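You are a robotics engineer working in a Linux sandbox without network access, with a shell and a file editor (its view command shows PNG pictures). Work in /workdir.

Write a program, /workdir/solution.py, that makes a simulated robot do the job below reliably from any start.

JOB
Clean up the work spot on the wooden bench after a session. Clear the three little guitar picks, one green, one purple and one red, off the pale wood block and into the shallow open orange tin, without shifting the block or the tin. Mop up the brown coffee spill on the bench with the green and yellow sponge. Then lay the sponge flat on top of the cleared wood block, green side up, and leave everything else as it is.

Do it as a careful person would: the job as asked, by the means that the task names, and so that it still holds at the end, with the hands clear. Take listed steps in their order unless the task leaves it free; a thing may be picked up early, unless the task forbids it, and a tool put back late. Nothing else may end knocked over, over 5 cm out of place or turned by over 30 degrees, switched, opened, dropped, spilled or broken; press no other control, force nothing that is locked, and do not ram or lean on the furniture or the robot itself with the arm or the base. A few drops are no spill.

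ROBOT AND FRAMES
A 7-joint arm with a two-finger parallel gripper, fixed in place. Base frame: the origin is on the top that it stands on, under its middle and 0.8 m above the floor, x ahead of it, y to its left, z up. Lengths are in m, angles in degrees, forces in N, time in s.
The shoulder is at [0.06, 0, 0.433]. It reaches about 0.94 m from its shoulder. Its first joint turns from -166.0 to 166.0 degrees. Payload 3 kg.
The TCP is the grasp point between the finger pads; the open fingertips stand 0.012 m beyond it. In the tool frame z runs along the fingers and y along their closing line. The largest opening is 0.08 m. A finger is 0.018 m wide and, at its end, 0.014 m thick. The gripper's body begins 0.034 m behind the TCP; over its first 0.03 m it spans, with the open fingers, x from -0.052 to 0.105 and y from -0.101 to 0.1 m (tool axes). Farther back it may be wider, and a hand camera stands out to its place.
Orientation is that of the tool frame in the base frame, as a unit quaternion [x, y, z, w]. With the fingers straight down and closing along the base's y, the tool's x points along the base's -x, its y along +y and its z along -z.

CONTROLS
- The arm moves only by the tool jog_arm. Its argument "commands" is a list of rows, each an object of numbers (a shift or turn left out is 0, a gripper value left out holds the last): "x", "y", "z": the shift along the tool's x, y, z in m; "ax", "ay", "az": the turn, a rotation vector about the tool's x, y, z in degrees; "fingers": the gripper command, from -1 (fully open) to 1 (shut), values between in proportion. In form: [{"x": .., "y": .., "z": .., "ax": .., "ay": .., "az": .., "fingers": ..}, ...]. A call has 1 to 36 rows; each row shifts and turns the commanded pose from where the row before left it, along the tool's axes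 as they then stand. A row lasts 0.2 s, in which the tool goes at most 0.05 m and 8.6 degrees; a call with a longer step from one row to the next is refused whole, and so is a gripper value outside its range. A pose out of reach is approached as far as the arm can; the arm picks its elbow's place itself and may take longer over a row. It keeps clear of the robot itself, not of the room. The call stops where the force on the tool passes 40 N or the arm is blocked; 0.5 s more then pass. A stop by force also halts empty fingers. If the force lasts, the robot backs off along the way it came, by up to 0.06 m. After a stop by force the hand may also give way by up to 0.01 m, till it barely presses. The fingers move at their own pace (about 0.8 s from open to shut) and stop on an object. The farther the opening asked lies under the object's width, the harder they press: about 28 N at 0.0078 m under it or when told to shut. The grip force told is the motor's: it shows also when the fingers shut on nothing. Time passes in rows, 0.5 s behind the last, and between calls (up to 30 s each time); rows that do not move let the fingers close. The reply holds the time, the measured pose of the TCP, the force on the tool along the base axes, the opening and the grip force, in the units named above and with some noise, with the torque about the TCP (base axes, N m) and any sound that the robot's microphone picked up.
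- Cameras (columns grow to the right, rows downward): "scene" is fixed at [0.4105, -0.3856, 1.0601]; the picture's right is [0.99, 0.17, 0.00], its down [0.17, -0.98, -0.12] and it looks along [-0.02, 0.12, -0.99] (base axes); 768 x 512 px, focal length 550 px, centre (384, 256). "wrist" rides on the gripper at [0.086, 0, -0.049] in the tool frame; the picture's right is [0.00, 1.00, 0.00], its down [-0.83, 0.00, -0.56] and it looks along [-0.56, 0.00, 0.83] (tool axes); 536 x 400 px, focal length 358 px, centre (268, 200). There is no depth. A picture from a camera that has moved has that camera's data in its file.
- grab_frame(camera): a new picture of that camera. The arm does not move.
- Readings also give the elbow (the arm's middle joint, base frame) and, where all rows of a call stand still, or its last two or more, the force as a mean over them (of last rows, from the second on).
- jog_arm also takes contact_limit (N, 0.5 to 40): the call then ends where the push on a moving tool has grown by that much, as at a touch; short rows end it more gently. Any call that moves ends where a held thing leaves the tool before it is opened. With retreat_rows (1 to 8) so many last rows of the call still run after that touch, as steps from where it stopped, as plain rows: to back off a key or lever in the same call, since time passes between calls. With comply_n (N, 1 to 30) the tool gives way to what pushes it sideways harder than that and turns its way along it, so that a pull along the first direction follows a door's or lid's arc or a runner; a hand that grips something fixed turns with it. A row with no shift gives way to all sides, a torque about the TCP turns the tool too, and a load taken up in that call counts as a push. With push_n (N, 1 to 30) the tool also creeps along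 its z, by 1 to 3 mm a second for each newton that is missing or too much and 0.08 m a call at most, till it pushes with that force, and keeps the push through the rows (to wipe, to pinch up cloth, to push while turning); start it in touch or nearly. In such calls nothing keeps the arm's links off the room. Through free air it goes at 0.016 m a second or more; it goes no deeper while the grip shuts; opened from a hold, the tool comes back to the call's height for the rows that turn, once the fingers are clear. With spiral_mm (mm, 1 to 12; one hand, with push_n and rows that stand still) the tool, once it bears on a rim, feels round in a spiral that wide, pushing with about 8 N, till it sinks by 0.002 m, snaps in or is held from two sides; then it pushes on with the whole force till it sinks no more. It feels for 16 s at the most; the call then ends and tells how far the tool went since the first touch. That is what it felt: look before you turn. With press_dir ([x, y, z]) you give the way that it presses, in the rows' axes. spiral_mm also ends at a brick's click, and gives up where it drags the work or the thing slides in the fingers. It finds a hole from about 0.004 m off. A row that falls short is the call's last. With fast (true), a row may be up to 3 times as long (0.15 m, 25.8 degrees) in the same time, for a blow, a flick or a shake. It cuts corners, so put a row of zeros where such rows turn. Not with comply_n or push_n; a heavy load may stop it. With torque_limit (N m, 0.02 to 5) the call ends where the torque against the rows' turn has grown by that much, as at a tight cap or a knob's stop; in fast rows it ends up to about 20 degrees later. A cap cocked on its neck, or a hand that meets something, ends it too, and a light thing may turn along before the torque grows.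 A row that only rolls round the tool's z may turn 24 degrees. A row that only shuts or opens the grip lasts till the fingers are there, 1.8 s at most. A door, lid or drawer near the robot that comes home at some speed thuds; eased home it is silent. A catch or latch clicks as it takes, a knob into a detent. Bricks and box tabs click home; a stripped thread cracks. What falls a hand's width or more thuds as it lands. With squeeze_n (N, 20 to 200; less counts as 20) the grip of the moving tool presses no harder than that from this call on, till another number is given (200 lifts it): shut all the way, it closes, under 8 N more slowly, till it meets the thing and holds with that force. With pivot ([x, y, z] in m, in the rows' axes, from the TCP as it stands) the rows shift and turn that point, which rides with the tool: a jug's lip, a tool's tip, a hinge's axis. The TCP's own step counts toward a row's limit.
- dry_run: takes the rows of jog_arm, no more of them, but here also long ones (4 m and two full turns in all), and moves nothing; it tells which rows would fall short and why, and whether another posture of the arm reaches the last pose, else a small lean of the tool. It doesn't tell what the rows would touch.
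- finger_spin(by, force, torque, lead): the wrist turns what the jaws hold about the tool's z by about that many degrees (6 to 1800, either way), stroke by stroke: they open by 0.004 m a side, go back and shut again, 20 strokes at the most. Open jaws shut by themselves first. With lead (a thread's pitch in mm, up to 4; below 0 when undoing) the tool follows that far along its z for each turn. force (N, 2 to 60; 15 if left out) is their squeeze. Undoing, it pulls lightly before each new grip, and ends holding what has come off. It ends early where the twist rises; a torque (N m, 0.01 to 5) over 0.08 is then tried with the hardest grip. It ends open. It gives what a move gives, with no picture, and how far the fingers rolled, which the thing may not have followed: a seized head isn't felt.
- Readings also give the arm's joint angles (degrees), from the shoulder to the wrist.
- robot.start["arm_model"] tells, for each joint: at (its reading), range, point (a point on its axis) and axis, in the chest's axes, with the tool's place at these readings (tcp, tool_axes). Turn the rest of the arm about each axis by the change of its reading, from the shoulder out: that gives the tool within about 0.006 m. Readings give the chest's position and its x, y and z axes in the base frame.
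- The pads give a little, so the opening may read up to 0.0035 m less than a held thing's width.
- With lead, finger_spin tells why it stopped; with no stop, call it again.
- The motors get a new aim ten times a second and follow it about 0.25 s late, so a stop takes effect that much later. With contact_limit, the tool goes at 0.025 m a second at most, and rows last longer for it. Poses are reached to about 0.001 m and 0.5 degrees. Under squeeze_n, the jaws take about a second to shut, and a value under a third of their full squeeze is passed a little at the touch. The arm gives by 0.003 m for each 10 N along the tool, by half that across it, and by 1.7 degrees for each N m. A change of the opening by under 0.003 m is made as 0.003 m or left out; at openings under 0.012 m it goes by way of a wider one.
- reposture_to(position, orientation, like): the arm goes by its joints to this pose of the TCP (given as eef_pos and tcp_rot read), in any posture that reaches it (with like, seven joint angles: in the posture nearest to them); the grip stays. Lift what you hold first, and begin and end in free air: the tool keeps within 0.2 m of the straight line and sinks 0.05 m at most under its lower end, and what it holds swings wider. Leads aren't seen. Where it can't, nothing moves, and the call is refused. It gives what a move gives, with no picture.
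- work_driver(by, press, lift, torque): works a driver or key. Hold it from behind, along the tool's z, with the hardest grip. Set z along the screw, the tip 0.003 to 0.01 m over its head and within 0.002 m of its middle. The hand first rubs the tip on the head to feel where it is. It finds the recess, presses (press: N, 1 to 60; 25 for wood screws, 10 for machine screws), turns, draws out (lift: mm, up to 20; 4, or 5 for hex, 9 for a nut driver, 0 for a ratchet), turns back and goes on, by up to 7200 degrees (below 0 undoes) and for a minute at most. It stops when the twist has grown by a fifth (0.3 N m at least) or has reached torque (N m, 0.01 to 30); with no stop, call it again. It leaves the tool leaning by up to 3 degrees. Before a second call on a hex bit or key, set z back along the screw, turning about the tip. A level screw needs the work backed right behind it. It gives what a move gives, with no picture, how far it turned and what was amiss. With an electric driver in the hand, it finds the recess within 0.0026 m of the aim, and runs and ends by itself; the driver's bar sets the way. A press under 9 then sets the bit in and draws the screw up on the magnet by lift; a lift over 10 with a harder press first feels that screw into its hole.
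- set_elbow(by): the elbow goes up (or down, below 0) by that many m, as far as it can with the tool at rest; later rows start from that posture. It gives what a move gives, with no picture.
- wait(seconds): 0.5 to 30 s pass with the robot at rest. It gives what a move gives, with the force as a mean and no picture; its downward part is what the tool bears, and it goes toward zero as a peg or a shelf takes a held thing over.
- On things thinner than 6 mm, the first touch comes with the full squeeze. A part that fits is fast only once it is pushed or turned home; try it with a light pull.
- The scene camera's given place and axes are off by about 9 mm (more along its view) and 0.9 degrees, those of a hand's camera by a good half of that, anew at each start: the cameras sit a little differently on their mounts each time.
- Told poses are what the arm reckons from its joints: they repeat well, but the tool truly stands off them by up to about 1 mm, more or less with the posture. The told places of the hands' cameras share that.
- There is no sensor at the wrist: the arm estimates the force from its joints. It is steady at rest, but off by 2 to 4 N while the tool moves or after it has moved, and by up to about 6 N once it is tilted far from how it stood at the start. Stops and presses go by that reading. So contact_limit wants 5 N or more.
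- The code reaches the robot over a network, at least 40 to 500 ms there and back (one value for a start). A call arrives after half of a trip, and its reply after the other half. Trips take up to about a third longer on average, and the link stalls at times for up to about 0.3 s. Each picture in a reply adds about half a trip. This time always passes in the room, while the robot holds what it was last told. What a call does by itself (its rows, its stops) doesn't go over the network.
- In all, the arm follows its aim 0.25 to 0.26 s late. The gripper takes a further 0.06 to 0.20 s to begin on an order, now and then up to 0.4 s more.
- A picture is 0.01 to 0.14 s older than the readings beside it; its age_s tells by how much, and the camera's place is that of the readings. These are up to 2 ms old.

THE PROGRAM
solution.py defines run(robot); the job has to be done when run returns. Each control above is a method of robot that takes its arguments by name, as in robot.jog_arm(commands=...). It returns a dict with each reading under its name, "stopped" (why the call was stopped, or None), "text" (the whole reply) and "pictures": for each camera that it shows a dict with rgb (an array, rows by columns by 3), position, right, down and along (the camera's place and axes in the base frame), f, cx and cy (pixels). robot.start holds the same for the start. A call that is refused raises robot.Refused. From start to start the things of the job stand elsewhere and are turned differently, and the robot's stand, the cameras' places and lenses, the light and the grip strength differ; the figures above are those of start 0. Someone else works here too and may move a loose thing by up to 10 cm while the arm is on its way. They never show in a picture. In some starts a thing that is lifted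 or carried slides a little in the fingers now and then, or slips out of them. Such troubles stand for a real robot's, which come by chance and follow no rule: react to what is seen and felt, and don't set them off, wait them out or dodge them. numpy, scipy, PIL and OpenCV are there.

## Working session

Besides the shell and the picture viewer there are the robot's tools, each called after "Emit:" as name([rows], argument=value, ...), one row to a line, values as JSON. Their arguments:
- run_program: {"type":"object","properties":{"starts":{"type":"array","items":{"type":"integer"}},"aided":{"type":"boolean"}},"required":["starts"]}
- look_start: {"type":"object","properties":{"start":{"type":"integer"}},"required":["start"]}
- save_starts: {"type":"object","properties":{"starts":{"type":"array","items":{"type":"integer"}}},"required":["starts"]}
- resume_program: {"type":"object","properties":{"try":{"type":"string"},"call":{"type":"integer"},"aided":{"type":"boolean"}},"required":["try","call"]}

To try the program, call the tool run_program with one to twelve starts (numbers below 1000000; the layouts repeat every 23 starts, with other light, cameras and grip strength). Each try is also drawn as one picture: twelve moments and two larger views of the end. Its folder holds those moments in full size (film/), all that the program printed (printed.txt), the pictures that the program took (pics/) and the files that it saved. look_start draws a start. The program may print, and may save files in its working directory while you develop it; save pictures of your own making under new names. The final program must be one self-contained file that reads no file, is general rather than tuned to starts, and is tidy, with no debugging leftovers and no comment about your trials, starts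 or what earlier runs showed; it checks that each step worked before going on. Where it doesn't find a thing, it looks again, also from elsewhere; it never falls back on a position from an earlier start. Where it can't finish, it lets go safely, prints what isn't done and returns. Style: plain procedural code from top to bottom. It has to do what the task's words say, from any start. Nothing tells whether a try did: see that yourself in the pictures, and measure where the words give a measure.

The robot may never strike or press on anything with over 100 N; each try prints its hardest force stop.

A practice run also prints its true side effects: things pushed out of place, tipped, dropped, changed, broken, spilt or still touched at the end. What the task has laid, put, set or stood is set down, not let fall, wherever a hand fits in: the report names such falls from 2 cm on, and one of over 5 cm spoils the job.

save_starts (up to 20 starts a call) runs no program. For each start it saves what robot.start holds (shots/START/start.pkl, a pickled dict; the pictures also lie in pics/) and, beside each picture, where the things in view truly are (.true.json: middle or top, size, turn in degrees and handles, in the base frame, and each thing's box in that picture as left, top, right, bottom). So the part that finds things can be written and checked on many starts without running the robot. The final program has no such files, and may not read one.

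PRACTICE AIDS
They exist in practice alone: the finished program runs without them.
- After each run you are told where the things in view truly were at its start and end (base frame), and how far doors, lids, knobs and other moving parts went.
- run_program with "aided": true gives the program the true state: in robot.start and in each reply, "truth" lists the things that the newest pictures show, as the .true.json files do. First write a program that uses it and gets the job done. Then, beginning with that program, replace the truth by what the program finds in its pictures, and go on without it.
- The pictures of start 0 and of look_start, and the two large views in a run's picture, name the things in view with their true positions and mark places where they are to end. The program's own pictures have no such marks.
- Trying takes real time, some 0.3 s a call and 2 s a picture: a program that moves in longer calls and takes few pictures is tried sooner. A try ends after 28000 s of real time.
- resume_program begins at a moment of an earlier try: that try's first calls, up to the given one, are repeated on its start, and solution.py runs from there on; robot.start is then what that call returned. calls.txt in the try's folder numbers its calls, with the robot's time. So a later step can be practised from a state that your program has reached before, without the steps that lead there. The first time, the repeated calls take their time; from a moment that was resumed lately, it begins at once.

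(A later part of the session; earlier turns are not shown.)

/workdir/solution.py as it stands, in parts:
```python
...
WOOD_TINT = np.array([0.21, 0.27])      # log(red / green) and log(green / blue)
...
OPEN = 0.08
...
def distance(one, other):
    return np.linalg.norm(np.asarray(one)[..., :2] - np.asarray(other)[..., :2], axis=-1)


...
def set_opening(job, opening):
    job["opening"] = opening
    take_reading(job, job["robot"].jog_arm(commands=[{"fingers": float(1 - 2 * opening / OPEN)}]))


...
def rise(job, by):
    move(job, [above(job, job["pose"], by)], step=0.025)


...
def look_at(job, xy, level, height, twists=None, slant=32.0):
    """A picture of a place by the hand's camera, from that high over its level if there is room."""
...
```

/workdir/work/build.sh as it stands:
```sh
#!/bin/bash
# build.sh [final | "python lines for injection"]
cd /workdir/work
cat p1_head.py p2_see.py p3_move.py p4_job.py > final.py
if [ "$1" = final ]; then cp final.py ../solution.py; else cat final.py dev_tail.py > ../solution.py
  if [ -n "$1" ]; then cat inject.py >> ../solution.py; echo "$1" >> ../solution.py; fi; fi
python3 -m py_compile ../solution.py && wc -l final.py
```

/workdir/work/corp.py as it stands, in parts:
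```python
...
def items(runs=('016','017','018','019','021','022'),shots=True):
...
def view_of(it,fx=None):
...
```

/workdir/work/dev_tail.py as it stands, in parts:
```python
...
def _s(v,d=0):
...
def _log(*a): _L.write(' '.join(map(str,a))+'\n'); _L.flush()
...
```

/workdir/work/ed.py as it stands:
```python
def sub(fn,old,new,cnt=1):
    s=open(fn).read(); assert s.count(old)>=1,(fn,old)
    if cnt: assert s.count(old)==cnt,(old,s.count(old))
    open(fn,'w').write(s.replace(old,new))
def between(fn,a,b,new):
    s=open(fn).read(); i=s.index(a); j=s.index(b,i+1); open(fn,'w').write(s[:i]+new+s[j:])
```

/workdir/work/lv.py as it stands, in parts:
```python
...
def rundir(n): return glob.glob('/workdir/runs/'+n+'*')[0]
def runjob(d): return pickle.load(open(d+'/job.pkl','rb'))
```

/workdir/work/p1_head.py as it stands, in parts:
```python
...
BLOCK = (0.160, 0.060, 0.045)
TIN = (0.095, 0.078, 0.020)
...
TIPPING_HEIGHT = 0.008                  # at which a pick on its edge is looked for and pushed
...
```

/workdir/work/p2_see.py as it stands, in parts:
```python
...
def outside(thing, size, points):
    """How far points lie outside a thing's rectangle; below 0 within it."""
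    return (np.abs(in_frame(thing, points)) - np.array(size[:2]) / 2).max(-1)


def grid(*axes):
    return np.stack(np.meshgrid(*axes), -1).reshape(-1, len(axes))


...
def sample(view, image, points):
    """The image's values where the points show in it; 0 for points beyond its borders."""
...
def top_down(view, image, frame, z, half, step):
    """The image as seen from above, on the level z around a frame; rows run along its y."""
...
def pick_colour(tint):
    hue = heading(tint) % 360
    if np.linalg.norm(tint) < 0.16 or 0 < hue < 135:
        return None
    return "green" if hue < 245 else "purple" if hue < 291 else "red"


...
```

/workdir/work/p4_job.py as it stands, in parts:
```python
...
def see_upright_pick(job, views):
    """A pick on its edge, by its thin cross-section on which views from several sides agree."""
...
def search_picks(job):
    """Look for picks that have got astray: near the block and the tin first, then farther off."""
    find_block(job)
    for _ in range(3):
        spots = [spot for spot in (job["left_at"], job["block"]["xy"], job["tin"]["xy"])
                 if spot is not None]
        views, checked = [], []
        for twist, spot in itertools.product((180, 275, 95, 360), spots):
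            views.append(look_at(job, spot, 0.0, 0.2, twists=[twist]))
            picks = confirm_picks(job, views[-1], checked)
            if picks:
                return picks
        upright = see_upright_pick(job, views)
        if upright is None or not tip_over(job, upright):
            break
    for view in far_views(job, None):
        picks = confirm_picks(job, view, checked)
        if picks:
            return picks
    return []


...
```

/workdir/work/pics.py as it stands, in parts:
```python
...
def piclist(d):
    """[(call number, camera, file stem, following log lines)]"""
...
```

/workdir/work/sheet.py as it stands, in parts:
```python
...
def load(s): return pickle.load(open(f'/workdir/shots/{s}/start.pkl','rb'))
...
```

```bash
cd /workdir/work; cat dev_tail.py inject.py t_up.py lv.py ed.py lg.sh pics.py summ.py; ls ../runs | tail -30
```

```text
# ---- dev only
import time as _t, json as _j, pickle as _pk, traceback as _tb
_L=open('log.txt','w'); _T0=_t.process_time()
def _s(v,d=0):
        if 'robot' in v: return 'job'
        if 'light' in v: return 'view'
        return '{'+','.join('%s:%s'%(k,_s(x,d+1)) for k,x in v.items() if k not in('view','outline','border','tint','pixel','points','picks','whole','area'))+'}'
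    if isinstance(v,np.ndarray): return str(np.round(v,4).tolist()).replace(' ','') if v.size<8 else 'arr%s'%(v.shape,)
    if isinstance(v,(list,tuple)): return '['+','.join(_s(x,d+1) for x in v[:5])+']'
    if isinstance(v,(float,np.floating)): return '%.4g'%v
    if callable(v): return v.__name__
    return str(v)
def _log(*a): _L.write(' '.join(map(str,a))+'\n'); _L.flush()
def _wrap(n):
    f=globals()[n]
    def g(*a,**k):
        t=_t.process_time()
        if n in _ENTER: _log('>>',n)
        r=f(*a,**k)
        _log('  =',n,_s([x for x in a if not(isinstance(x,dict) and('robot' in x or 'light' in x))]) if n in _ARGS else '','->',_s(r),'(%.1fs)'%(_t.process_time()-t)); return r
    g.__name__=n; globals()[n]=g
_ENTER='survey clear_picks take_pick put_pick mop_spill take_sponge shift_sponge grasp_sponge hover_over_pick tin_shows_all_picks wipe lay_sponge find_block search_picks tip_over let_go set_sponge_down'.split()
_ARGS='plan_grasp plan_wipe'.split()
for _n in _ENTER+'see_upright_pick plan_wipe plan_release plan_shift fit_mount fit_block see_tin see_sponge see_spill see_stain loose_picks picks_on_block_level pick_clusters'.split(): _wrap(_n)
_pp=plan_pinch
def plan_pinch(job,pick,picks):
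    r=_pp(job,pick,picks); _log('  = pinch',pick['colour'],_s(r),'skew %.0f'%abs(wrap(r[0][3]+90-pick['yaw'],180))); return r
_pg=plan_grasp
def plan_grasp(job,s,pc):
    r=_pg(job,s,pc)
    if s is job['sponge']: _log('  = grasp',_s(pc),_s(r))
    return r
class _R:
    def __init__(s,r): s._r=r; s.start=r.start; s.Refused=r.Refused; s.n=0
    def __getattr__(s,n):
        f=getattr(s._r,n)
        def g(**k):
            try: r=f(**k)
            except s.Refused as e: _log('REFUSED',n,str(e)[:200]); raise
            s.n+=1
            if n=='grab_frame':
                _log('#%d'%s.n,'PIC',k['camera'],[(t['name'][:6],t['centre'],t.get('yaw')) for t in r.get('truth',[]) if t['name'] in('guitar pick','sponge','orange pick tin','wood block')]); return r
            ax=Rotation.from_quat(r['tcp_rot']).as_matrix()
            _log('#%d'%s.n,n[:4],k.get('camera') or len(k.get('commands',[])),''.join(' '+x[:4] for x in k if x not in('commands','camera','position','orientation','like')),'t%.1f'%r['time'],r['eef_pos'],'y%.0f p%.0f'%(heading(ax[:,1])+90,np.degrees(np.arcsin(ax[2,0]))),'F',r['force'],'op',r['opening'],'g',r['gripper_force'],'q',[round(x) for x in r['joint angles']],(r['stopped'] or '')[:70], 'SHORT' if 'short' in r['text'] else '', [l for l in r['text'].split('\n') if not l.startswith(('time','eef_pos','tcp_rot','force','ft_t','opening','gripper_f','joint','elbow','chest','stop'))] or '')
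            return r
        return g
_run=run; _JOB={}
_tr=take_reading
def take_reading(job,r):
    _JOB['job']=job; return _tr(job,r)
def run(robot):
    try: _run(_R(robot))
    except Exception: _log(_tb.format_exc()); print(_tb.format_exc()[-600:])
    j=_JOB['job']; print('t',j['reading']['time'],'cpu %.0f'%(_t.process_time()-_T0))
    _pk.dump({k:({a:b for a,b in v.items() if a!='view'} if isinstance(v,dict) else v) for k,v in j.items() if k not in('robot','reading')},open('job.pkl','wb'))


# ---- dev only: drops and wrong beliefs, to exercise the recovery
_rng=np.random.default_rng(); _S={'held':None,'left':None,'pick':0,'sponge':0}
_get=_R.__getattr__
def _ga(s,n):
    g=_get(s,n)
    def h(**k):
        job=_JOB.get('job')
        if job and n!='grab_frame' and job['held'] is not None:
            kind='sponge' if len(job['held']['points'])>20 else 'pick'
            if job['held'] is not _S['held']:
                _S['held']=job['held']; _S['left']=int(_rng.integers(*WHEN[kind])) if _S[kind]<DROPS[kind] else None
            if _S['left'] is not None:
                _S['left']-=1
                if _S['left']<=0 and job['pose'][2]>.04:
                    _S['left']=None; _S[kind]+=1; _log('INJECT drop',kind,_s(job['pose']))
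                    f=lambda o:[{'fingers':float(1-2*o/OPEN)}]
                    s._r.jog_arm(commands=f(min(OPEN,job['opening']+(.012 if kind=='pick' else .04)))); s._r.jog_arm(commands=f(job['opening']))
        return g(**k)
    return h
_R.__getattr__=_ga
def _fool(name,what,nth=1):
    f=globals()[name]; c=[0]
    def g(job,*a,**k):
        c[0]+=1
        if c[0]==nth and job[what] is not None:
            d=towards(_rng.uniform(0,360))*_rng.uniform(.05,.1); job[what]=dict(job[what],xy=job[what]['xy']+d,yaw=job[what]['yaw']+_rng.uniform(-20,20)); _log('INJECT fool',what,_s(d))
        return f(job,*a,**k)
    globals()[name]=g
exec(open('corp.py').read())
import time
I=[it for it in items(shots=False) if it['cam']=='wrist']
G={}
for it in I: G.setdefault(it['tag'].split('#')[0],[]).append(it)
def f(k):
    job=runjob(rundir(k.replace('_','_start'))) if 0 else runjob('/workdir/runs/'+k.replace('_','_start'))
    its=[it for it in G[k] if it['op']>.07]
    n=lambda it:int(it['tag'].split('#')[1])
    if k=='022_113': its=[it for it in its if 145<n(it)<215]
    else:   # views after the picks are gone, or, failing that, any
        its=its[:12]
    u=see_upright_pick(job,[view_of(it) for it in its]); return k,len(its),u,its[-1]
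for k,n,u,it in pmap(f,list(G)):
    if u: print(k,n,{a:np.round(b,3).tolist() for a,b in u.items()},[t[1] for t in it['T'] if t[0]=='guitar'])
import sys,pickle,json,glob
exec(open('/workdir/work/final.py').read())
from PIL import Image
from pics import piclist
def loadview(stem,mount=None):
    j=json.load(open(stem+'.json')); j['rgb']=np.array(Image.open(stem+'.png').convert('RGB')); v=make_view(j)
    return (remount(v,mount) if mount is not None and 'wrist' in stem else v),j['rgb']
def rundir(n): return glob.glob('/workdir/runs/'+n+'*')[0]
def runjob(d): return pickle.load(open(d+'/job.pkl','rb'))
def sub(fn,old,new,cnt=1):
    s=open(fn).read(); assert s.count(old)>=1,(fn,old)
    if cnt: assert s.count(old)==cnt,(old,s.count(old))
    open(fn,'w').write(s.replace(old,new))
def between(fn,a,b,new):
    s=open(fn).read(); i=s.index(a); j=s.index(b,i+1); open(fn,'w').write(s[:i]+new+s[j:])
#!/bin/bash
# lg.sh run from to : compact log between call numbers
f=$(ls -d /workdir/runs/$1* | head -1)/log.txt
awk -v a=$2 -v b=$3 '/^#/{n=substr($1,2)+0} n>=a&&n<=b' $f | sed -e 's/ PIC \(wrist\|scene\).*/ PIC \1/' -e "s/\['mean force.*\]//" -e 's/stopped in row \([0-9]*\): the force on the tool changed.*ask/TOUCH\1/' -e 's/; the commanded pose.\{0,20\}//' -e 's/, /,/g' -e 's/jog_ //' -e 's/misfit/mf/g' -e 's/cut:False,//g' -e 's/ *([0-9.]*s)//' | cut -c1-${4:-200}
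import glob,re,sys
def piclist(d):
    """[(call number, camera, file stem, following log lines)]"""
    fs=sorted(f[:-4] for f in glob.glob(d+'/pics/*.png') if not f.split('/')[-1].startswith('000_'))
    L=open(d+'/log.txt').read().split('\n'); out=[]
    for i,l in enumerate(L):
        m=re.match(r'#(\d+) PIC (\w+)',l)
        if m:
            nxt=[]
            for x in L[i+1:]:
                if x.startswith('#'): break
                nxt.append(x)
            out.append([int(m.group(1)),m.group(2),None,'\n'.join(nxt),l])
    assert len(out)==len(fs),(len(out),len(fs))
    for o,f in zip(out,fs): o[2]=f
    return out
if __name__=='__main__':
    from mont import mont
    d=glob.glob('/workdir/runs/'+sys.argv[1]+'*')[0]; P=piclist(d); sel=sys.argv[4:]
    fs=[p[2]+'.png' for p in P if str(p[0]) in sel or any(not s.isdigit() and s in p[3] for s in sel)]
    print([(p[0],p[2].split('/')[-1][:3]) for p in P if p[2]+'.png' in fs])
    mont(fs,'/workdir/work/o.png',int(sys.argv[2]),scale=float(sys.argv[3]))
import sys,re,glob,pickle,ast
import numpy as np
for d in sorted(sum((glob.glob('../runs/%s*'%a) for a in sys.argv[1:]),[])):
    try: L=open(d+'/log.txt').read().split('\n')
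    except Exception: continue
    ev=[]; picks=[]; tin=None; sp=None; first={}; last={}; n=0; wz=[]; fmax=0
    for l in L:
        m=re.match(r'#(\d+)',l)
        if m: n=int(m.group(1))
        if l.startswith('>> '):
            k=l[3:]; c={'take_pick':'P','hover_over_pick':'h','shift_sponge':'SHIFT','grasp_sponge':'G','wipe':'W','find_block':'B','set_sponge_down':'D','search_picks':'SEARCH','tip_over':'TIP','tin_shows_all_picks':'COUNT'}.get(k)
            if c: ev.append(c)
        if l.startswith('INJECT'): ev.append('!%s-%s@%d'%(*l.split()[1:3],n))
        if 'REFUSED' in l: ev.append('REF@%d'%n)
        if 'held thing left' in l: ev.append(('slip' if float(re.search(r' g ([\d.]+)',l).group(1))<2 else 'shift')+'@%d'%n)
        if 'SHORT' in l: ev.append('SHORT@%d'%n)
        if 'blocked' in l: ev.append('BLOCKED@%d'%n)
        if 'Traceback' in l: ev.append('CRASH')
        if '= fit_b' in l: ev.append('(%.1f)'%float(re.search(r'score:([-\d.]+)',l).group(1)))
        if '= see_stain' in l:
            a=float(l.split('->')[1].split()[0])
            if a: ev.append('st%.0f'%(a*1e6))
        if re.search(r'= see_(tin|sponge|spill)  -> None',l) and any(e=='h' for e in ev): ev.append('no'+l.split()[1][4:7]+'@%d'%n)
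        if ' push' in l: wz.append(float(re.search(r'\[[^\]]*, ([-\d.]+)\]',l).group(1)))
        if ' PIC ' in l:
            T=ast.literal_eval(l[l.index('['):])
            g=[c for name,c,yaw in T if name=='guitar']
            if len(g)==3: picks=g
            for name,c,yaw in T:
                if name=='orange': tin=(c,yaw)
                if name=='sponge': sp=c
                first.setdefault(name,c)
                if name in('wood b','orange'):
                    if name in last and np.hypot(*(np.array(c[:2])-last[name]))>.0045: ev.append('MOVED-%s%.0fmm@%d'%(name[:2],1000*np.hypot(*(np.array(c[:2])-last[name])),n))
                    last[name]=np.array(c[:2])
        m=re.search(r"\['(.*)'\]$",l)
        if m and not m.group(1).startswith('mean force') and 'PIC' not in l: ev.append('<%s>@%d'%(m.group(1)[:50],n))
    if picks and tin:
        a=np.radians(tin[1] or 0); R=np.array([[np.cos(a),-np.sin(a)],[np.sin(a),np.cos(a)]])
        ev.append('| in tin:%d'%sum(np.hypot(*(np.array(p[:2])-tin[0][:2]))<.045 and p[2]<.012 for p in picks))
        ev.append('bl%.0f tin%.0f'%tuple(1000*np.hypot(*(np.array(first[k][:2])-last[k])) for k in('wood b','orange')))
        ev.append('sp%.0f z%.3f'%(1000*np.hypot(*(np.array(sp[:2])-last['wood b'])),sp[2]))
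    print(d[8:],' '.join(ev),'wz%.3f'%min(wz) if wz else '')
021_start102
021_start103
021_start104
021_start105
021_start106
021_start26
021_start36
021_start60
022_start107
022_start108
022_start109
022_start110
022_start111
022_start112
022_start113
022_start114
022_start115
022_start116
022_start117
022_start118
023_start107
023_start108
023_start109
023_start111
023_start112
023_start113
023_start115
023_start116
023_start118
023_start65
```

```bash
cd /workdir/work; cat corp.py; python3 - <<'E'
exec(open('lv.py').read())
for n in ('022_start113','023_start108'):
    d=rundir(n); P=piclist(d); print(n,[p[0] for p in P][-45:])
E
sed -n 95,112p ../runs/022_start113/calls.txt; tail -12 ../runs/023_start108/calls.txt
```

```text
"""corpus of pictures with truth: items = dict(stem,cam,start,mount,op,T,tag,log)"""
exec(open('/workdir/work/lv.py').read())
import ast,os
from multiprocessing import Pool
cv2.setNumThreads(1)
def items(runs=('016','017','018','019','021','022'),shots=True):
    out=[]
    if shots:
      for d in sorted(glob.glob('/workdir/shots/*')):
        for cam in('scene','wrist'):
            s=d+'/pics/000_'+cam; T=json.load(open(s+'.true.json'))['things']
            out.append(dict(stem=s,cam=cam,start=int(d.split('/')[-1]),mount=None,op=.08,T=[(t['name'][:6],t['centre'],t.get('yaw')) for t in T],tag=d.split('/')[-1]+cam[0],log='',full=T))
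    for r in runs:
      for d in sorted(glob.glob('/workdir/runs/%s*'%r)):
        if not os.path.exists(d+'/job.pkl'): continue
        job=runjob(d); L=open(d+'/log.txt').read(); ops={int(a):float(b) for a,b in re.findall(r'^#(\d+) .* op ([\d.]+) ',L,re.M)}
        wiped=re.search(r'>> wipe\n#(\d+)',L)
        for n,cam,stem,nxt,l in piclist(d):
            k=[c for c in ops if c<n]
            out.append(dict(stem=stem,cam=cam,start=int(d.split('start')[1]),mount=job['mount'],op=ops[max(k)] if k else .08,T=ast.literal_eval(l[l.index('['):]),tag='%s#%d'%(d.split('/')[-1].replace('start',''),n),log=nxt,wiped=bool(wiped and n>int(wiped.group(1)))))
    return out
def view_of(it,fx=None):
    j=json.load(open(it['stem']+'.json')); j['rgb']=np.array(Image.open(it['stem']+'.png').convert('RGB'))
    if fx: j['rgb']=fx(j['rgb'])
    v=make_view(j); v['rgb']=j['rgb']
    if it['cam']=='wrist':
        if it['mount'] is not None: v=remount(v,it['mount'])
        top=FINGER_ROW if it['op']>.07 else 265 if it['op']<.033 else 180
        v['shown'][top:]=False
        if it['op']>.07: v['shown'][top:,FINGER_GAP]=True
    return v
def tr(it,name):
    t=[t for t in it['T'] if t[0]==name[:6]]; return t[0] if t else None
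def pmap(f,its):
    with Pool(os.cpu_count()) as p: return p.map(f,its,chunksize=8)
def crops(rows,cols=8,half=.08,px=160):
    """rows: (item, xy, z, text)"""
    tiles=[]
    for it,xy,z,text in rows:
        v=view_of(it); im=top_down(v,v['rgb'],{'xy':np.array(xy[:2]),'yaw':0},z,half,2*half/(px-1))[:px,:px]
        im=np.uint8(np.clip(im*120/max(np.median(im),30),0,255))[...,::-1].copy(); im=cv2.resize(im,(px,px))
        cv2.putText(im,it['tag'],(2,11),0,.38,(0,255,255)); cv2.putText(im,text,(2,px-4),0,.36,(255,255,255)); tiles.append(im)
    while len(tiles)%cols: tiles.append(tiles[0]*0)
    cv2.imwrite('/workdir/work/o.png',np.vstack([np.hstack(tiles[i:i+cols]) for i in range(0,len(tiles),cols)]))
022_start113 [115, 121, 125, 129, 136, 142, 147, 151, 155, 158, 161, 166, 170, 174, 177, 181, 183, 192, 194, 196, 208, 210, 212, 217, 218, 220, 232, 241, 250, 258, 267, 272, 279, 284, 293, 298, 305, 311, 317, 322, 346, 350, 354, 361, 372]
95 115.7 s jog_arm
96 116.8 s jog_arm
97 119.4 s jog_arm
98 120.4 s jog_arm
99 121.4 s jog_arm
100 122.4 s jog_arm
101 123.6 s jog_arm
102 124.7 s jog_arm
103 125.5 s reposture_to
104 125.6 s grab_frame
105 127.4 s reposture_to
106 128.2 s jog_arm
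107 128.2 s grab_frame
108 129.7 s jog_arm
109 130.9 s reposture_to
110 132.5 s reposture_to
111 134.1 s reposture_to
112 135.6 s reposture_to
609 849.8 s jog_arm
610 850.0 s grab_frame
611 852.1 s jog_arm
612 853.4 s jog_arm
613 856.3 s jog_arm
614 857.9 s jog_arm
615 858.9 s jog_arm
616 860.0 s jog_arm
617 861.1 s jog_arm
618 862.5 s jog_arm
619 864.0 s jog_arm
620 864.2 s grab_frameTraceback (most recent call last):
  File "<stdin>", line 3, in <module>
  File "/workdir/work/pics.py", line 5, in piclist
    L=open(d+'/log.txt').read().split('\n'); out=[]
      ~~~~^^^^^^^^^^^^^^
FileNotFoundError: [Errno 2] No such file or directory: '/workdir/runs/023_start108/log.txt'
```

```bash
cd /workdir/work; mkdir -p old/v22; cp p*.py old/v22/; python3 - <<'E'
from ed import *
between('p4_job.py','def see_upright_pick','def tip_over','''def see_upright_pick(job, views):
    """A pick on its edge: a thin, lone cross-section through which no view sees the wood."""
    span = np.arange(-0.36, 0.36, 0.0015)
    places = job["block"]["xy"] + grid(span, span)
    levels = np.where(outside(job["block"], BLOCK, places) < 0, BLOCK[2], 0.0)
    points = np.column_stack([places, levels + TIPPING_HEIGHT])
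    tints = np.array([sample(view, view["tint"] * view["shown"][..., None], points)
                      for view in views])
    shown = np.sum([sample(view, view["shown"], points) for view in views], 0)
    tinted = np.linalg.norm(tints, axis=2) > 0.22
    solid = (tinted.sum(0) >= 0.7 * shown) & (outside(job["tin"], TIN, places) > 0.01)
    joined = ndimage.binary_dilation(solid.reshape(len(span), -1), iterations=4)
    labels, count = ndimage.label(joined)
    found = []
    for label in range(1, count + 1):
        own = solid & (labels.ravel() == label)
        middle, sides, yaw = cv2.minAreaRect(np.float32(places[own] * 1000))
        if (10 < max(sides) < 32 and min(sides) < 8 and shown[own].min() >= 4
                and pick_colour(np.median(tints[:, own][tinted[:, own]], 0)) is not None):
            found.append({"xy": np.array(middle) / 1000, "yaw": yaw + 90 * (sides[1] > sides[0]),
                          "z": levels[own].max(), "score": tinted[:, own].sum()})
    return max(found, key=lambda pick: pick["score"], default=None)


''')
between('p2_see.py','def pick_tinted','def fit_pick','')
E
./build.sh; time python3 t_up.py
```

```text
1637 final.py
016_18 12 {'xy': [0.147, 0.068], 'yaw': 116.565, 'z': 0.0, 'score': 33} [[0.097, 0.272, 0.006], [0.382, 0.129, 0.046], [0.102, 0.273, 0.005]]
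016_7 12 {'xy': [0.704, 0.079], 'yaw': 51.34, 'z': 0.045, 'score': 77} [[0.65, 0.079, 0.046], [0.644, 0.198, 0.005], [0.669, 0.19, 0.005]]
017_47 12 {'xy': [0.361, 0.126], 'yaw': 103.241, 'z': 0.0, 'score': 244} [[0.387, 0.117, 0.046], [0.285, 0.271, 0.005], [0.301, 0.286, 0.005]]
017_52 12 {'xy': [0.604, 0.154], 'yaw': 109.654, 'z': 0.0, 'score': 168} [[0.466, 0.12, 0.046], [0.496, 0.132, 0.046], [0.376, 0.181, 0.005]]
017_57 12 {'xy': [0.18, 0.381], 'yaw': 97.125, 'z': 0.045, 'score': 49} [[0.236, 0.29, 0.005], [0.223, 0.398, 0.046]]
018_46 12 {'xy': [0.522, -0.297], 'yaw': 45.0, 'z': 0.0, 'score': 79} [[0.32, -0.184, 0.005], [0.463, -0.243, 0.046], [0.303, -0.16, 0.005]]
018_59 12 {'xy': [0.36, 0.145], 'yaw': -90.0, 'z': 0.0, 'score': 51} [[0.39, 0.128, 0.046], [0.276, 0.257, 0.005], [0.3, 0.244, 0.005]]
018_65 12 {'xy': [0.576, 0.105], 'yaw': 63.435, 'z': 0.0, 'score': 87} [[0.292, 0.119, 0.005], [0.276, 0.129, 0.006], [0.461, 0.118, 0.046]]
018_66 12 {'xy': [0.59, 0.116], 'yaw': 18.435, 'z': 0.0, 'score': 81} [[0.268, 0.273, 0.005], [0.255, 0.255, 0.006], [0.505, 0.141, 0.046]]
018_67 12 {'xy': [0.413, 0.112], 'yaw': 33.69, 'z': 0.045, 'score': 98} [[0.417, 0.222, 0.005], [0.395, 0.221, 0.006]]
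019_26 11 {'xy': [0.369, 0.524], 'yaw': 135.0, 'z': 0.045, 'score': 69} [[0.193, 0.349, 0.001]]
019_29 12 {'xy': [0.692, 0.231], 'yaw': 11.31, 'z': 0.0, 'score': 135} [[0.466, 0.12, 0.046], [0.365, 0.173, 0.005], [0.591, 0.131, 0.046]]
019_36 12 {'xy': [0.361, 0.151], 'yaw': 90.0, 'z': 0.0, 'score': 144} [[0.393, 0.13, 0.046], [0.437, 0.13, 0.046], [0.298, 0.242, 0.005]]
021_100 12 {'xy': [0.646, 0.122], 'yaw': 18.435, 'z': 0.0, 'score': 56} [[0.54, 0.191, 0.006], [0.551, 0.17, 0.005], [0.636, 0.093, 0.046]]
021_101 12 {'xy': [0.558, 0.113], 'yaw': 180.0, 'z': 0.0, 'score': 231} [[0.361, 0.25, 0.005], [0.494, 0.069, 0.046]]
021_103 12 {'xy': [0.356, 0.469], 'yaw': 75.964, 'z': 0.0, 'score': 162} [[0.235, 0.291, 0.005], [0.223, 0.396, 0.046]]
021_36 12 {'xy': [0.527, 0.105], 'yaw': 48.814, 'z': 0.0, 'score': 16} [[0.39, 0.128, 0.046], [0.273, 0.257, 0.005], [0.3, 0.242, 0.005]]
022_111 12 {'xy': [0.4, 0.12], 'yaw': 81.87, 'z': 0.045, 'score': 280} [[0.293, 0.119, 0.005], [0.275, 0.128, 0.006], [0.461, 0.118, 0.046]]
real	1m5.622s
user	2m4.283s
sys	0m3.053s
```

```bash
cd /workdir/work; cat > t_up2.py <<'E'
exec(open('corp.py').read())
I=[it for it in items(shots=False) if it['cam']=='wrist']
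G={}
for it in I: G.setdefault(it['tag'].split('#')[0],[]).append(it)
rows=[]
for k,xy in [('022_113',(.447,.124)),('017_47',(.361,.126)),('017_52',(.604,.154)),('021_101',(.558,.113)),('021_103',(.356,.469)),('022_111',(.4,.12))]:
    job=runjob('/workdir/runs/'+k.replace('_','_start'))
    its=[it for it in G[k] if it['op']>.07]
    n=lambda it:int(it['tag'].split('#')[1])
    its=[it for it in its if 145<n(it)<215] if k=='022_113' else its[:12]
    V=[view_of(it) for it in its]
    span=np.arange(-.06,.06,.0015); places=np.array(xy)+grid(span,span)
    lev=np.where(outside(job['block'],BLOCK,places)<0,BLOCK[2],0.); pts=np.column_stack([places,lev+.008])
    sh=np.array([sample(v,v['shown'],pts) for v in V]); ti=np.array([sample(v,v['tint'],pts) for v in V]); t=(np.linalg.norm(ti,axis=2)>.22)&sh
    fr=(t.sum(0)/np.maximum(sh.sum(0),1)).reshape(len(span),-1)
    im=np.dstack([fr*255]*3); im[fr>=.7]=(0,0,255)
    tiles=[cv2.resize(np.uint8(im),(160,160),interpolation=0)]
    good=[v for v,s in zip(V,sh) if s.mean()>.6]
    for v in good[::max(1,len(good)//7)][:7]:
        a=top_down(v,v['rgb'],{'xy':np.array(xy),'yaw':0},lev[len(lev)//2+len(span)//2]+.008,.06,.00075)[:160,:160]; tiles.append(np.uint8(np.clip(a*120/max(np.median(a),30),0,255))[...,::-1])
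    while len(tiles)<8: tiles.append(tiles[0]*0)
    rows.append(np.hstack(tiles))
cv2.imwrite('o.png',np.vstack(rows))
E
python3 t_up2.py
```

```text
(no output)
```

View /workdir/work/o.png

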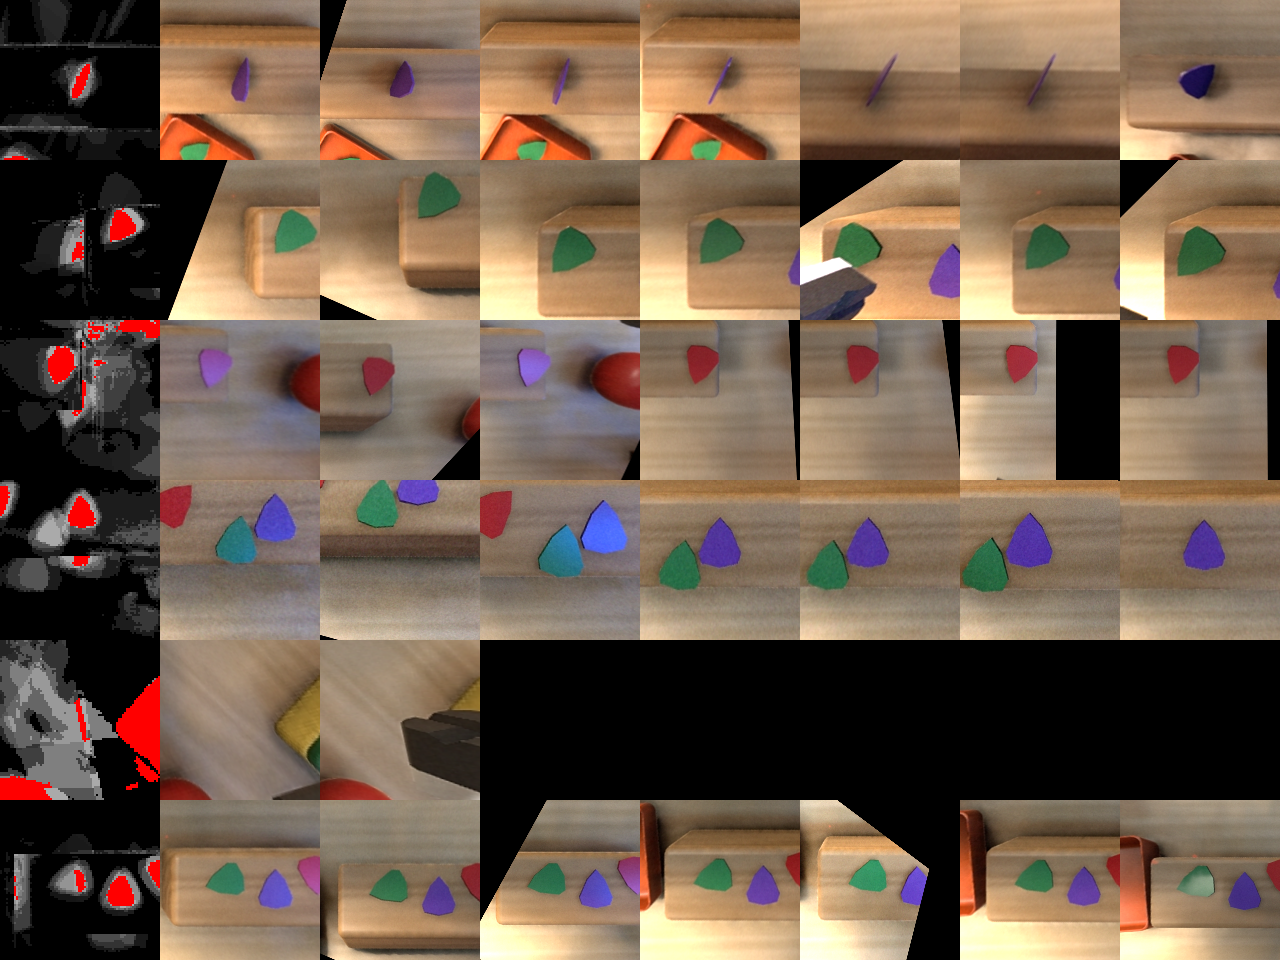

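```bash
cd /workdir/work; python3 - <<'E'
from ed import *
between('p4_job.py','def see_upright_pick','def tip_over','''def see_upright_picks(job, views):
    """Picks on their edges: thin, lone cross-sections through which the views see no wood."""
    span = np.arange(-0.36, 0.36, 0.0015)
    places = job["block"]["xy"] + grid(span, span)
    levels = np.where(outside(job["block"], BLOCK, places) < 0, BLOCK[2], 0.0)
    points = np.column_stack([places, levels + TIPPING_HEIGHT])
    shown = np.array([sample(view, view["shown"], points) for view in views])
    tints = np.array([sample(view, view["tint"], points) for view in views])
    tinted = shown & (np.linalg.norm(tints, axis=2) > 0.22)
    solid = tinted.sum(0) >= np.maximum(3, 0.75 * shown.sum(0))
    solid &= outside(job["tin"], TIN, places) > 0.006
    joined = ndimage.binary_dilation(solid.reshape(len(span), -1), iterations=4)
    labels, count = ndimage.label(joined)
    found = []
    for label in range(1, count + 1):
        own = solid & (labels.ravel() == label)
        middle, sides, yaw = cv2.minAreaRect(np.float32(places[own] * 1000))
        tint = np.median(tints[:, own][tinted[:, own]], 0)
        coloured = np.linalg.norm(tint + WOOD_TINT) > 0.2 and pick_colour(tint) is not None
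        if coloured and 10 < max(sides) < 34 and min(sides) < 11:
            found.append({"xy": np.array(middle) / 1000, "yaw": yaw + 90 * (sides[1] > sides[0]),
                          "z": levels[own].max(), "score": tinted[:, own].sum()})
    return sorted(found, key=lambda pick: -pick["score"])


def find_upright_pick(job, views):
    """A pick on its edge that the views hint at, and that close looks from all round confirm."""
    for glimpse in see_upright_picks(job, views)[:2]:
        close = [look_at(job, glimpse["xy"], glimpse["z"], 0.12, twists=[twist])
                 for twist in (360, 290, 225, 160, 95)]
        for pick in see_upright_picks(job, close):
            if distance(pick["xy"], glimpse["xy"]) < 0.008:
                return pick
    return None


''')
sub('p4_job.py','upright = see_upright_pick(job, views)','upright = find_upright_pick(job, views)')
sub('dev_tail.py',"'see_upright_pick plan_wipe","'see_upright_picks find_upright_pick plan_wipe")
E
cat > resume_tail.py <<'E'

def _resume(path):
    global survey
    old=_pk.load(open(path,'rb'))
    def survey(job):
        for k in('calibrated','mount','scene_shift','heights','along_bench','block','tin','scene_middle','spill'): job[k]=old[k]
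        job['opening']=OPEN; set_opening(job,OPEN); rise(job,.05)
E
cat >> inject.py <<'E'
def _force_search():
    global clear_picks
    f=clear_picks
    def clear_picks(job):
        r=f(job); _log('FORCED SEARCH')
        spots=[job['block']['xy']+(.02,.01),job['block']['xy'],job['tin']['xy']][1:]
        views=[look_at(job,s,0.,.2,twists=[t]) for t,s in itertools.product((180,275,95,360),spots)]
        _log('FORCED RESULT',_s(find_upright_pick(job,views))); return r
E
./build.sh "DROPS=dict(pick=0,sponge=0)"; cat resume_tail.py >> ../solution.py; echo "_resume('/workdir/runs/022_start113/job.pkl')" >> ../solution.py; ./lg.sh 022_start113 90 142 170
```

```text
1649 final.py
#90 repo 0  t110.2 [0.4591,0.1095,0.1647] y-88 p-0 F [-0.4,-1.9,-0.2] op 0.0799 g 0.0 q [15,13,0,153,0,15,-77]   
#91 PIC wrist
  = loose_picks  -> [{yaw:0.664,z:0.045,mf:0.1547,colour:purple,on_wood:True,xy:[0.4586,0.1307]}]
>> hover_over_pick
  = pinch purple [[0.4596,0.1329,0.0573,293.664,0.0,0.0],0.02439,0.2468] skew 23
  = pinch purple [[0.4596,0.1329,0.0573,293.664,0.0,0.0],0.02439,0.2468] skew 23
#92 repo 0  t112.5 [0.4602,0.1329,0.1649] y-66 p0 F [-0.8,0.7,0.9] op 0.0799 g 0.0 q [17,14,1,151,-1,15,-95]   
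#93 2  t113.5 [0.4591,0.1326,0.107] y-66 p0 F [0.9,-0.6,-0.4] op 0.0799 g 0.1 q [18,25,0,149,-2,6,-94]   
#94 PIC wrist
  = loose_picks  -> [{yaw:0.649,z:0.045,mf:0.1437,colour:purple,on_wood:True,xy:[0.458,0.1308]}]
  = pinch purple [[0.459,0.133,0.0573,293.649,0.0,0.0],0.02439,0.144] skew 23
  = hover_over_pick  -> {yaw:0.649,z:0.045,mf:0.1437,colour:purple,on_wood:True,xy:[0.458,0.1308],pinch:[0.459,0.133,0.0573,293.649,0.0,0.0],width:0.02439}
>> take_pick
#95 1  t115.7 [0.4593,0.1326,0.1074] y-66 p0 F [0.9,-0.7,-0.6] op 0.0317 g 0.1 q [18,25,0,149,-2,6,-94]   
#96 3  t116.8 [0.4593,0.1341,0.064] y-66 p0 F [-1.4,-0.8,-0.2] op 0.0317 g 0.1 q [18,33,0,146,-3,2,-93]   
#97 13  cont t119.4 [0.4584,0.1324,0.0576] y-66 p0 F [-1.3,-1.0,1.0] op 0.0317 g 0.1 q [18,34,0,145,-3,1,-93] TOUCH10  
#98 1  t120.4 [0.4589,0.1326,0.0588] y-66 p0 F [-1.7,0.2,4.1] op 0.0206 g 0.2 q [18,34,0,145,-3,1,-93]   
#99 1  t121.4 [0.4588,0.1324,0.0575] y-66 p0 F [-1.1,-0.8,0.2] op 0.0317 g 0.0 q [18,34,0,145,-3,1,-93]   
#100 2  t122.4 [0.4586,0.132,0.0871] y-66 p0 F [-0.8,-0.1,1.8] op 0.0317 g 0.2 q [17,28,0,148,-3,4,-93]   
  = take_pick  -> None
>> put_pick
  = put_pick  -> None
#101 1  t123.6 [0.4587,0.132,0.0871] y-66 p0 F [-0.9,-0.1,1.8] op 0.0799 g 0.0 q [17,28,0,148,-3,4,-93]   
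#102 2  t124.7 [0.4582,0.1328,0.1649] y-66 p0 F [-1.2,-2.7,-1.3] op 0.0799 g 0.0 q [15,13,3,152,-3,15,-93]   
#103 repo 0  t125.5 [0.4641,0.1111,0.165] y-72 p-0 F [1.2,0.3,0.8] op 0.0799 g 0.0 q [13,13,2,152,-1,15,-92]   
#104 PIC wrist
  = loose_picks  -> []
>> tin_shows_all_picks
#105 repo 0  t127.4 [0.4291,0.214,0.1649] y-56 p0 F [-0.5,0.0,1.7] op 0.0799 g 0.0 q [28,14,2,150,-2,16,-92]   
#106 1  t128.2 [0.4296,0.2146,0.1304] y-57 p-0 F [0.6,-0.3,1.7] op 0.0799 g 0.1 q [28,21,2,149,-2,11,-91]   
#107 PIC wrist
  = see_tin  -> {xy:[0.4143,0.2355],yaw:31.2,z:0,mf:1.478}
#108 3  t129.7 [0.4291,0.2133,0.2395] y-57 p0 F [-0.7,-1.2,0.3] op 0.0799 g 0.0 q [26,1,4,152,0,28,-93]   
#109 repo 0  t130.9 [0.4239,0.2241,0.2403] y-72 p0 F [0.0,-1.2,1.6] op 0.0799 g 0.0 q [27,1,5,151,0,28,-76]   
#110 repo 0  t132.5 [0.4103,0.2415,0.24] y257 p0 F [-0.8,-1.7,-0.1] op 0.0799 g 0.2 q [28,1,6,152,0,28,-42]   
#111 repo 0  t134.1 [0.3961,0.2581,0.2395] y226 p-0 F [-0.6,-1.4,0.7] op 0.0799 g 0.0 q [30,0,8,152,0,28,-8]   
#112 repo 0  t135.6 [0.3818,0.2744,0.24] y195 p-0 F [0.1,-3.3,-0.1] op 0.0799 g 0.0 q [31,0,10,152,0,28,25]   
#113 repo 0  t137.2 [0.3659,0.2899,0.2398] y165 p-0 F [1.2,-1.7,1.6] op 0.0799 g 0.1 q [32,0,11,153,0,27,59]   
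#114 repo 0  t138.8 [0.3492,0.3046,0.2399] y133 p-0 F [-0.3,-1.1,1.4] op 0.0799 g 0.0 q [34,0,13,153,-1,27,94]   
#115 PIC wrist
#116 1  t139.9 [0.3493,0.3044,0.2397] y133 p0 F [-0.5,-2.3,0.8] op 0.0799 g 0.1 q [33,0,13,153,1,28,92]   
#117 repo 0  t141.5 [0.3692,0.2782,0.2399] y164 p0 F [-0.6,-1.6,2.0] op 0.0799 g 0.0 q [31,-1,11,153,1,27,58]   
#118 repo 0  t143.1 [0.3854,0.2505,0.2395] y194 p0 F [-1.6,-2.2,0.0] op 0.0799 g 0.1 q [29,-1,8,154,1,27,23]   
#119 repo 0  t144.7 [0.4001,0.2225,0.2396] y224 p-0 F [0.1,-1.7,0.0] op 0.0799 g 0.0 q [28,-2,6,155,0,27,-11]   
#120 3  t145.9 [0.4002,0.2213,0.1207] y224 p0 F [1.5,-1.5,-0.6] op 0.0799 g 0.1 q [32,21,0,152,-1,7,-10]   
#121 PIC wrist
#122 repo 0  t147.7 [0.41,0.2218,0.1209] y254 p0 F [-0.6,-1.3,-0.7] op 0.0799 g 0.0 q [31,21,1,151,-2,8,-40]   
#123 repo 0  t149.2 [0.419,0.222,0.1209] y-76 p-0 F [-0.1,-0.3,0.1] op 0.0799 g 0.0 q [30,22,1,149,-2,9,-70]   
#124 repo 0  t150.7 [0.4285,0.2217,0.1208] y-46 p-0 F [-0.5,-2.8,0.9] op 0.0799 g 0.1 q [30,23,1,148,-1,10,-102]   
#125 PIC wrist
  = tin_shows_all_picks  -> False
>> search_picks
>> find_block
#126 3  t152.3 [0.4272,0.2218,0.2247] y-46 p0 F [-0.7,-1.5,1.1] op 0.0799 g 0.0 q [28,4,3,151,0,25,-102]   
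#127 repo 0  t153.3 [0.4456,0.1717,0.2249] y-61 p-0 F [-0.3,-0.9,1.8] op 0.0799 g 0.1 q [25,3,-1,152,0,25,-95]   
#128 repo 0  t154.4 [0.4578,0.0724,0.2247] y270 p-0 F [-0.3,-0.3,2.7] op 0.0799 g 0.1 q [18,0,-8,156,0,24,-80]   
#129 PIC wrist
#130 repo 0  t155.8 [0.4588,0.0779,0.2249] y262 p-0 F [0.2,-1.0,-0.1] op 0.0799 g 0.0 q [18,0,-7,155,0,24,-71]   
#131 repo 0  t157.4 [0.4614,0.0992,0.2243] y230 p0 F [-1.6,-1.9,-0.2] op 0.0799 g 0.1 q [20,2,-6,154,0,24,-36]   
#132 repo 0  t159.0 [0.4617,0.1208,0.2246] y198 p-0 F [1.7,-0.2,-0.9] op 0.0799 g 0.1 q [22,2,-5,153,0,25,-2]   
#133 repo 0  t160.6 [0.4616,0.1425,0.2243] y167 p-0 F [0.3,-1.9,0.6] op 0.0799 g 0.1 q [25,3,-5,152,0,25,33]   
#134 repo 0  t162.2 [0.4611,0.1645,0.225] y135 p0 F [-1.1,-1.1,1.4] op 0.0799 g 0.2 q [27,4,-5,150,1,26,67]   
#135 repo 0  t163.8 [0.4587,0.1867,0.2247] y103 p-0 F [-0.9,-2.0,2.2] op 0.0799 g 0.1 q [31,5,-5,149,1,26,101]   
#136 PIC wrist
  = fit_block  -> {xy:[0.4582,0.1296],yaw:1,z:0,score:9.989}
  = find_block  -> True
#137 repo 0  t166.7 [0.436,0.1934,0.2249] y125 p-0 F [1.1,-1.9,1.9] op 0.0799 g 0.0 q [30,3,-3,152,0,25,82]   
#138 repo 0  t168.2 [0.4051,0.1997,0.2243] y156 p-0 F [0.3,-0.7,1.1] op 0.0799 g 0.0 q [31,0,-1,157,0,24,55]   
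#139 repo 0  t169.6 [0.3749,0.2027,0.2248] y186 p-0 F [0.3,-1.8,2.7] op 0.0799 g 0.0 q [33,-4,0,161,0,23,27]   
#140 repo 0  t171.0 [0.3444,0.204,0.2244] y216 p-0 F [-0.1,-0.8,-0.2] op 0.0799 g 0.1 q [36,-7,0,165,0,22,0]   
#141 1  t171.8 [0.3449,0.2035,0.2001] y215 p-0 F [0.0,-1.0,0.7] op 0.0799 g 0.1 q [36,-2,0,165,0,17,0]   
#142 PIC wrist
  = loose_picks  -> [{yaw:287.9,z:0,mf:0.9794,colour:purple,on_wood:True,xy:[0.7609,0.2724]},{yaw:212.6,z:0.045,mf:1.098,colour:purple,on_wood:True,xy:[0.4546,0.1225]}]
```

Emit:
resume_program(try="022_start113", call=103, aided=true)

```text
start 113: the program ran to its end; ended at 440 s after 247 calls; force stops 0; side effects: none; picture: runs/031_start113/film.png
truly, at the start (base frame, m): guitar pick middle [0.41, 0.115, 0.046], turned 86.0 degrees; orange pick tin middle [0.415, 0.234, 0.01], turned -59.0 degrees; guitar pick middle [0.458, 0.128, 0.046], turned 0.0 degrees; guitar pick middle [0.491, 0.126, 0.046], turned 130.0 degrees; sponge middle [0.705, -0.085, 0.016]; wood block middle [0.458, 0.13, 0.023], turned 0.0 degrees; backup drive copy key middle [0.415, 0.332, 0.053], slid to -0.0 (shut 0.0, open 0.002); backup drive erase key middle [0.485, 0.332, 0.053], slid to -0.0 (shut 0.0, open 0.002); backup drive middle [0.45, 0.39, 0.025], turned 0.0 degrees; rechargeable cell middle [0.221, 0.161, 0.006], turned 0.0 degrees; mug middle [0.19, 0.45, 0.048], turned 40.0 degrees; rechargeable cell middle [0.185, 0.161, 0.006], turned 0.0 degrees; metronome tempo weight middle [0.738, 0.255, 0.14], slid to 0.04 (shut 0.0, open 0.075); egg shaker middle [0.648, 0.15, 0.02], turned 30.0 degrees; rechargeable cell middle [0.149, 0.161, 0.006], turned 0.0 degrees; backup drive cord middle [0.492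, 0.573, 0.034]
truly, at the end (base frame, m): guitar pick middle [0.417, 0.225, 0.005], turned 54.0 degrees; orange pick tin middle [0.415, 0.234, 0.01], turned -59.0 degrees; guitar pick middle [0.412, 0.227, 0.007], turned 23.0 degrees; guitar pick middle [0.404, 0.244, 0.006], turned 39.0 degrees; sponge middle [0.458, 0.129, 0.061]; wood block middle [0.457, 0.13, 0.023], turned 1.0 degrees; backup drive erase key middle [0.485, 0.332, 0.053], slid to -0.0 (shut 0.0, open 0.002); egg shaker middle [0.648, 0.15, 0.02], turned 30.0 degrees; rechargeable cell middle [0.221, 0.161, 0.006], turned 0.0 degrees; backup drive middle [0.45, 0.39, 0.025], turned 0.0 degrees; rechargeable cell middle [0.185, 0.161, 0.006], turned 0.0 degrees; metronome tempo weight middle [0.738, 0.255, 0.14], slid to 0.04 (shut 0.0, open 0.075); rechargeable cell middle [0.149, 0.161, 0.006], turned 0.0 degrees; metronome release switch middle [0.738, 0.229, 0.036], turned to -7.0 degrees (shut -7.0, open 7.0); metronome pendulum middle [0.738, 0.26, 0.047], turned to -0.0 degrees (shut -32.0, open 32.0); metronome middle [0.738, 0.293, 0.11], turned 0.0 degrees
truly, parts that move: backup drive copy key slides from 0 (shut) to 2 (open) mm: -0 at the start, -0 to -0 on the way, -0 at the end; backup drive erase key slides from 0 (shut) to 2 (open) mm: -0 at the start, -0 to -0 on the way, -0 at the end; metronome tempo weight slides from 0 (shut) to 75 (open) mm: 40 at the start, 40 to 40 on the way, 40 at the end; metronome release switch turns from -7 (shut) to 7 (open) degrees: -7 at the start, -7 to -7 on the way, -7 at the end; metronome pendulum turns from -32 (shut) to 32 (open) degrees: -0 at the start, -0 to -0 on the way, -0 at the end; metronome winding key turns from 0 (shut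) to 360 (open) degrees: 0 at the start, 0 to 0 on the way, 0 at the end; cell charger refresh key slides from 0 (shut) to 2 (open) mm: -0 at the start, -0 to -0 on the way, -0 at the end
All done.
t 440.2 cpu 25
```

```bash
cd /workdir/work; grep -n "upright\|tip_over" ../runs/031_start113/log.txt | cut -c1-300; awk '/>> tip_over/{f=1} f{print; n++} n>32{exit}' ../runs/031_start113/log.txt | sed -e 's/ PIC \(wrist\|scene\).*/ PIC \1/' | cut -c1-190
```

```text
133:  = see_upright_picks  -> [{xy:[0.4469,0.1236],yaw:118.6,z:0.045,score:462}] (0.6s)
155:  = see_upright_picks  -> [{xy:[0.4466,0.1238],yaw:121,z:0.045,score:296}] (0.4s)
156:  = find_upright_pick  -> {xy:[0.4466,0.1238],yaw:121,z:0.045,score:296} (1.9s)
157:>> tip_over
165:  = tip_over  -> True (0.2s)
>> tip_over
#129 repo 0  t275.4 [0.4176, 0.1065, 0.165] y121 p-0 F [-0.4, 0.1, 0.9] op 0.0799 g 0.1 q [17, 9, 0, 160, 0, 11, 76]   
#130 jog_ 2  t276.4 [0.4175, 0.1063, 0.1155] y121 p0 F [-2.1, -2.6, 0.2] op 0.0799 g 0.0 q [17, 20, 0, 158, 0, 3, 75]   
#131 jog_ 1  t277.8 [0.4172, 0.1061, 0.1151] y121 p0 F [-1.7, -2.4, 0.4] op 0.0 g 22.9 q [17, 20, 0, 158, 0, 2, 75]   ['mean force: [-1.86, -2.41, 0.35]']
#132 jog_ 10  cont t280.4 [0.4176, 0.1067, 0.066] y121 p0 F [-1.2, -0.5, 1.0] op 0.0 g 23.0 q [17, 31, 0, 154, 1, -4, 75]   
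#133 jog_ 8  cont t282.6 [0.4499, 0.1261, 0.0645] y121 p0 F [-1.8, -0.6, 0.6] op 0.0 g 22.9 q [18, 32, 0, 148, 2, 0, 76]   
#134 jog_ 2  t283.6 [0.4498, 0.1257, 0.1147] y121 p-0 F [-1.0, -0.7, 0.7] op 0.0 g 22.3 q [19, 22, -1, 151, 2, 6, 75]   
#135 jog_ 1  t285.2 [0.4499, 0.1259, 0.1146] y121 p-0 F [-1.0, -0.6, 1.0] op 0.0797 g 0.0 q [19, 22, -1, 151, 2, 6, 76]   ['mean force: [-1.06, -0.61, 0.92]']
  = tip_over  -> True (0.2s)
#136 jog_ 3  t286.4 [0.45, 0.1261, 0.1999] y121 p-0 F [-2.6, -0.2, 1.1] op 0.0797 g 0.0 q [20, 6, -2, 154, 0, 20, 77]   
#137 repo 0  t287.6 [0.4366, 0.1213, 0.2] y136 p-0 F [0.4, -0.8, 0.1] op 0.0797 g 0.0 q [19, 4, -1, 157, 0, 19, 61]   
#138 repo 0  t289.1 [0.4088, 0.1115, 0.2003] y167 p-0 F [1.9, -2.3, -0.1] op 0.0797 g 0.1 q [18, 0, 0, 162, 0, 17, 30]   
#139 repo 0  t290.6 [0.3805, 0.1027, 0.1997] y198 p-0 F [1.1, -1.7, -0.5] op 0.0797 g 0.0 q [18, -3, 0, 168, -1, 16, 1]   
#140 PIC wrist
  = loose_picks  -> [{yaw:0.5422,z:0.045,misfit:0.2218,colour:purple,on_wood:True,xy:[0.4558,0.1283]}] (0.1s)
#141 repo 0  t292.3 [0.4311, 0.1209, 0.1993] y198 p0 F [-0.2, -1.1, 0.9] op 0.0797 g 0.0 q [18, 3, 0, 158, -1, 19, 1]   
#142 jog_ 1  t293.1 [0.432, 0.1196, 0.1754] y198 p-0 F [-0.3, -1.4, 2.3] op 0.0797 g 0.1 q [18, 8, 0, 157, 0, 14, 0]   
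#143 PIC wrist
  = loose_picks  -> [{yaw:1.186,z:0.045,misfit:0.1866,colour:purple,on_wood:True,xy:[0.4559,0.1283]}] (0.5s)
  = search_picks  -> [{yaw:1.186,z:0.045,misfit:0.1866,colour:purple,on_wood:True,xy:[0.4559,0.1283]}] (13.6s)
>> hover_over_pick
  = pinch purple [[0.4548,0.1305,0.0573,248.1857,0.0,0.0],0.02439,0.4366] skew 23
  = pinch purple [[0.4548,0.1305,0.0573,248.1857,0.0,0.0],0.02439,0.4366] skew 23
#144 jog_ 1  t294.7 [0.4315, 0.1197, 0.1753] y198 p-0 F [-0.6, -1.5, 2.0] op 0.0797 g 0.0 q [18, 8, 0, 157, 0, 14, 0]   
#145 repo 0  t296.0 [0.4423, 0.1243, 0.1752] y220 p0 F [-0.6, -2.0, -0.5] op 0.0797 g 0.0 q [14, 10, 4, 155, -2, 15, -20]   
#146 repo 0  t297.5 [0.4549, 0.1308, 0.1758] y248 p-0 F [0.2, -1.8, 0.8] op 0.0797 g 0.1 q [17, 11, 2, 153, 0, 16, -50]   
#147 jog_ 2  t298.6 [0.4545, 0.1303, 0.1068] y248 p0 F [0.0, -0.6, 2.3] op 0.0797 g 0.0 q [18, 24, 0, 150, -3, 6, -48]   
#148 PIC wrist
  = loose_picks  -> [{yaw:1.054,z:0.045,misfit:0.1087,colour:purple,on_wood:True,xy:[0.4558,0.1286]}] (0.3s)
  = pinch purple [[0.4547,0.1308,0.0573,248.0545,0.0,0.0],0.02439,0.1088] skew 23
  = hover_over_pick  -> {yaw:1.054,z:0.045,misfit:0.1087,colour:purple,on_wood:True,xy:[0.4558,0.1286],pinch:[0.4547,0.1308,0.0573,248.0545,0.0,0.0],width:0.02439} (0.6s)
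>> take_pick
#149 jog_ 1  t300.4 [0.4544, 0.1303, 0.1069] y248 p0 F [0.0, -0.6, 2.2] op 0.0312 g 0.1 q [18, 24, 0, 150, -3, 6, -48]   ['mean force: [0.02, -0.58, 2.25]']
```

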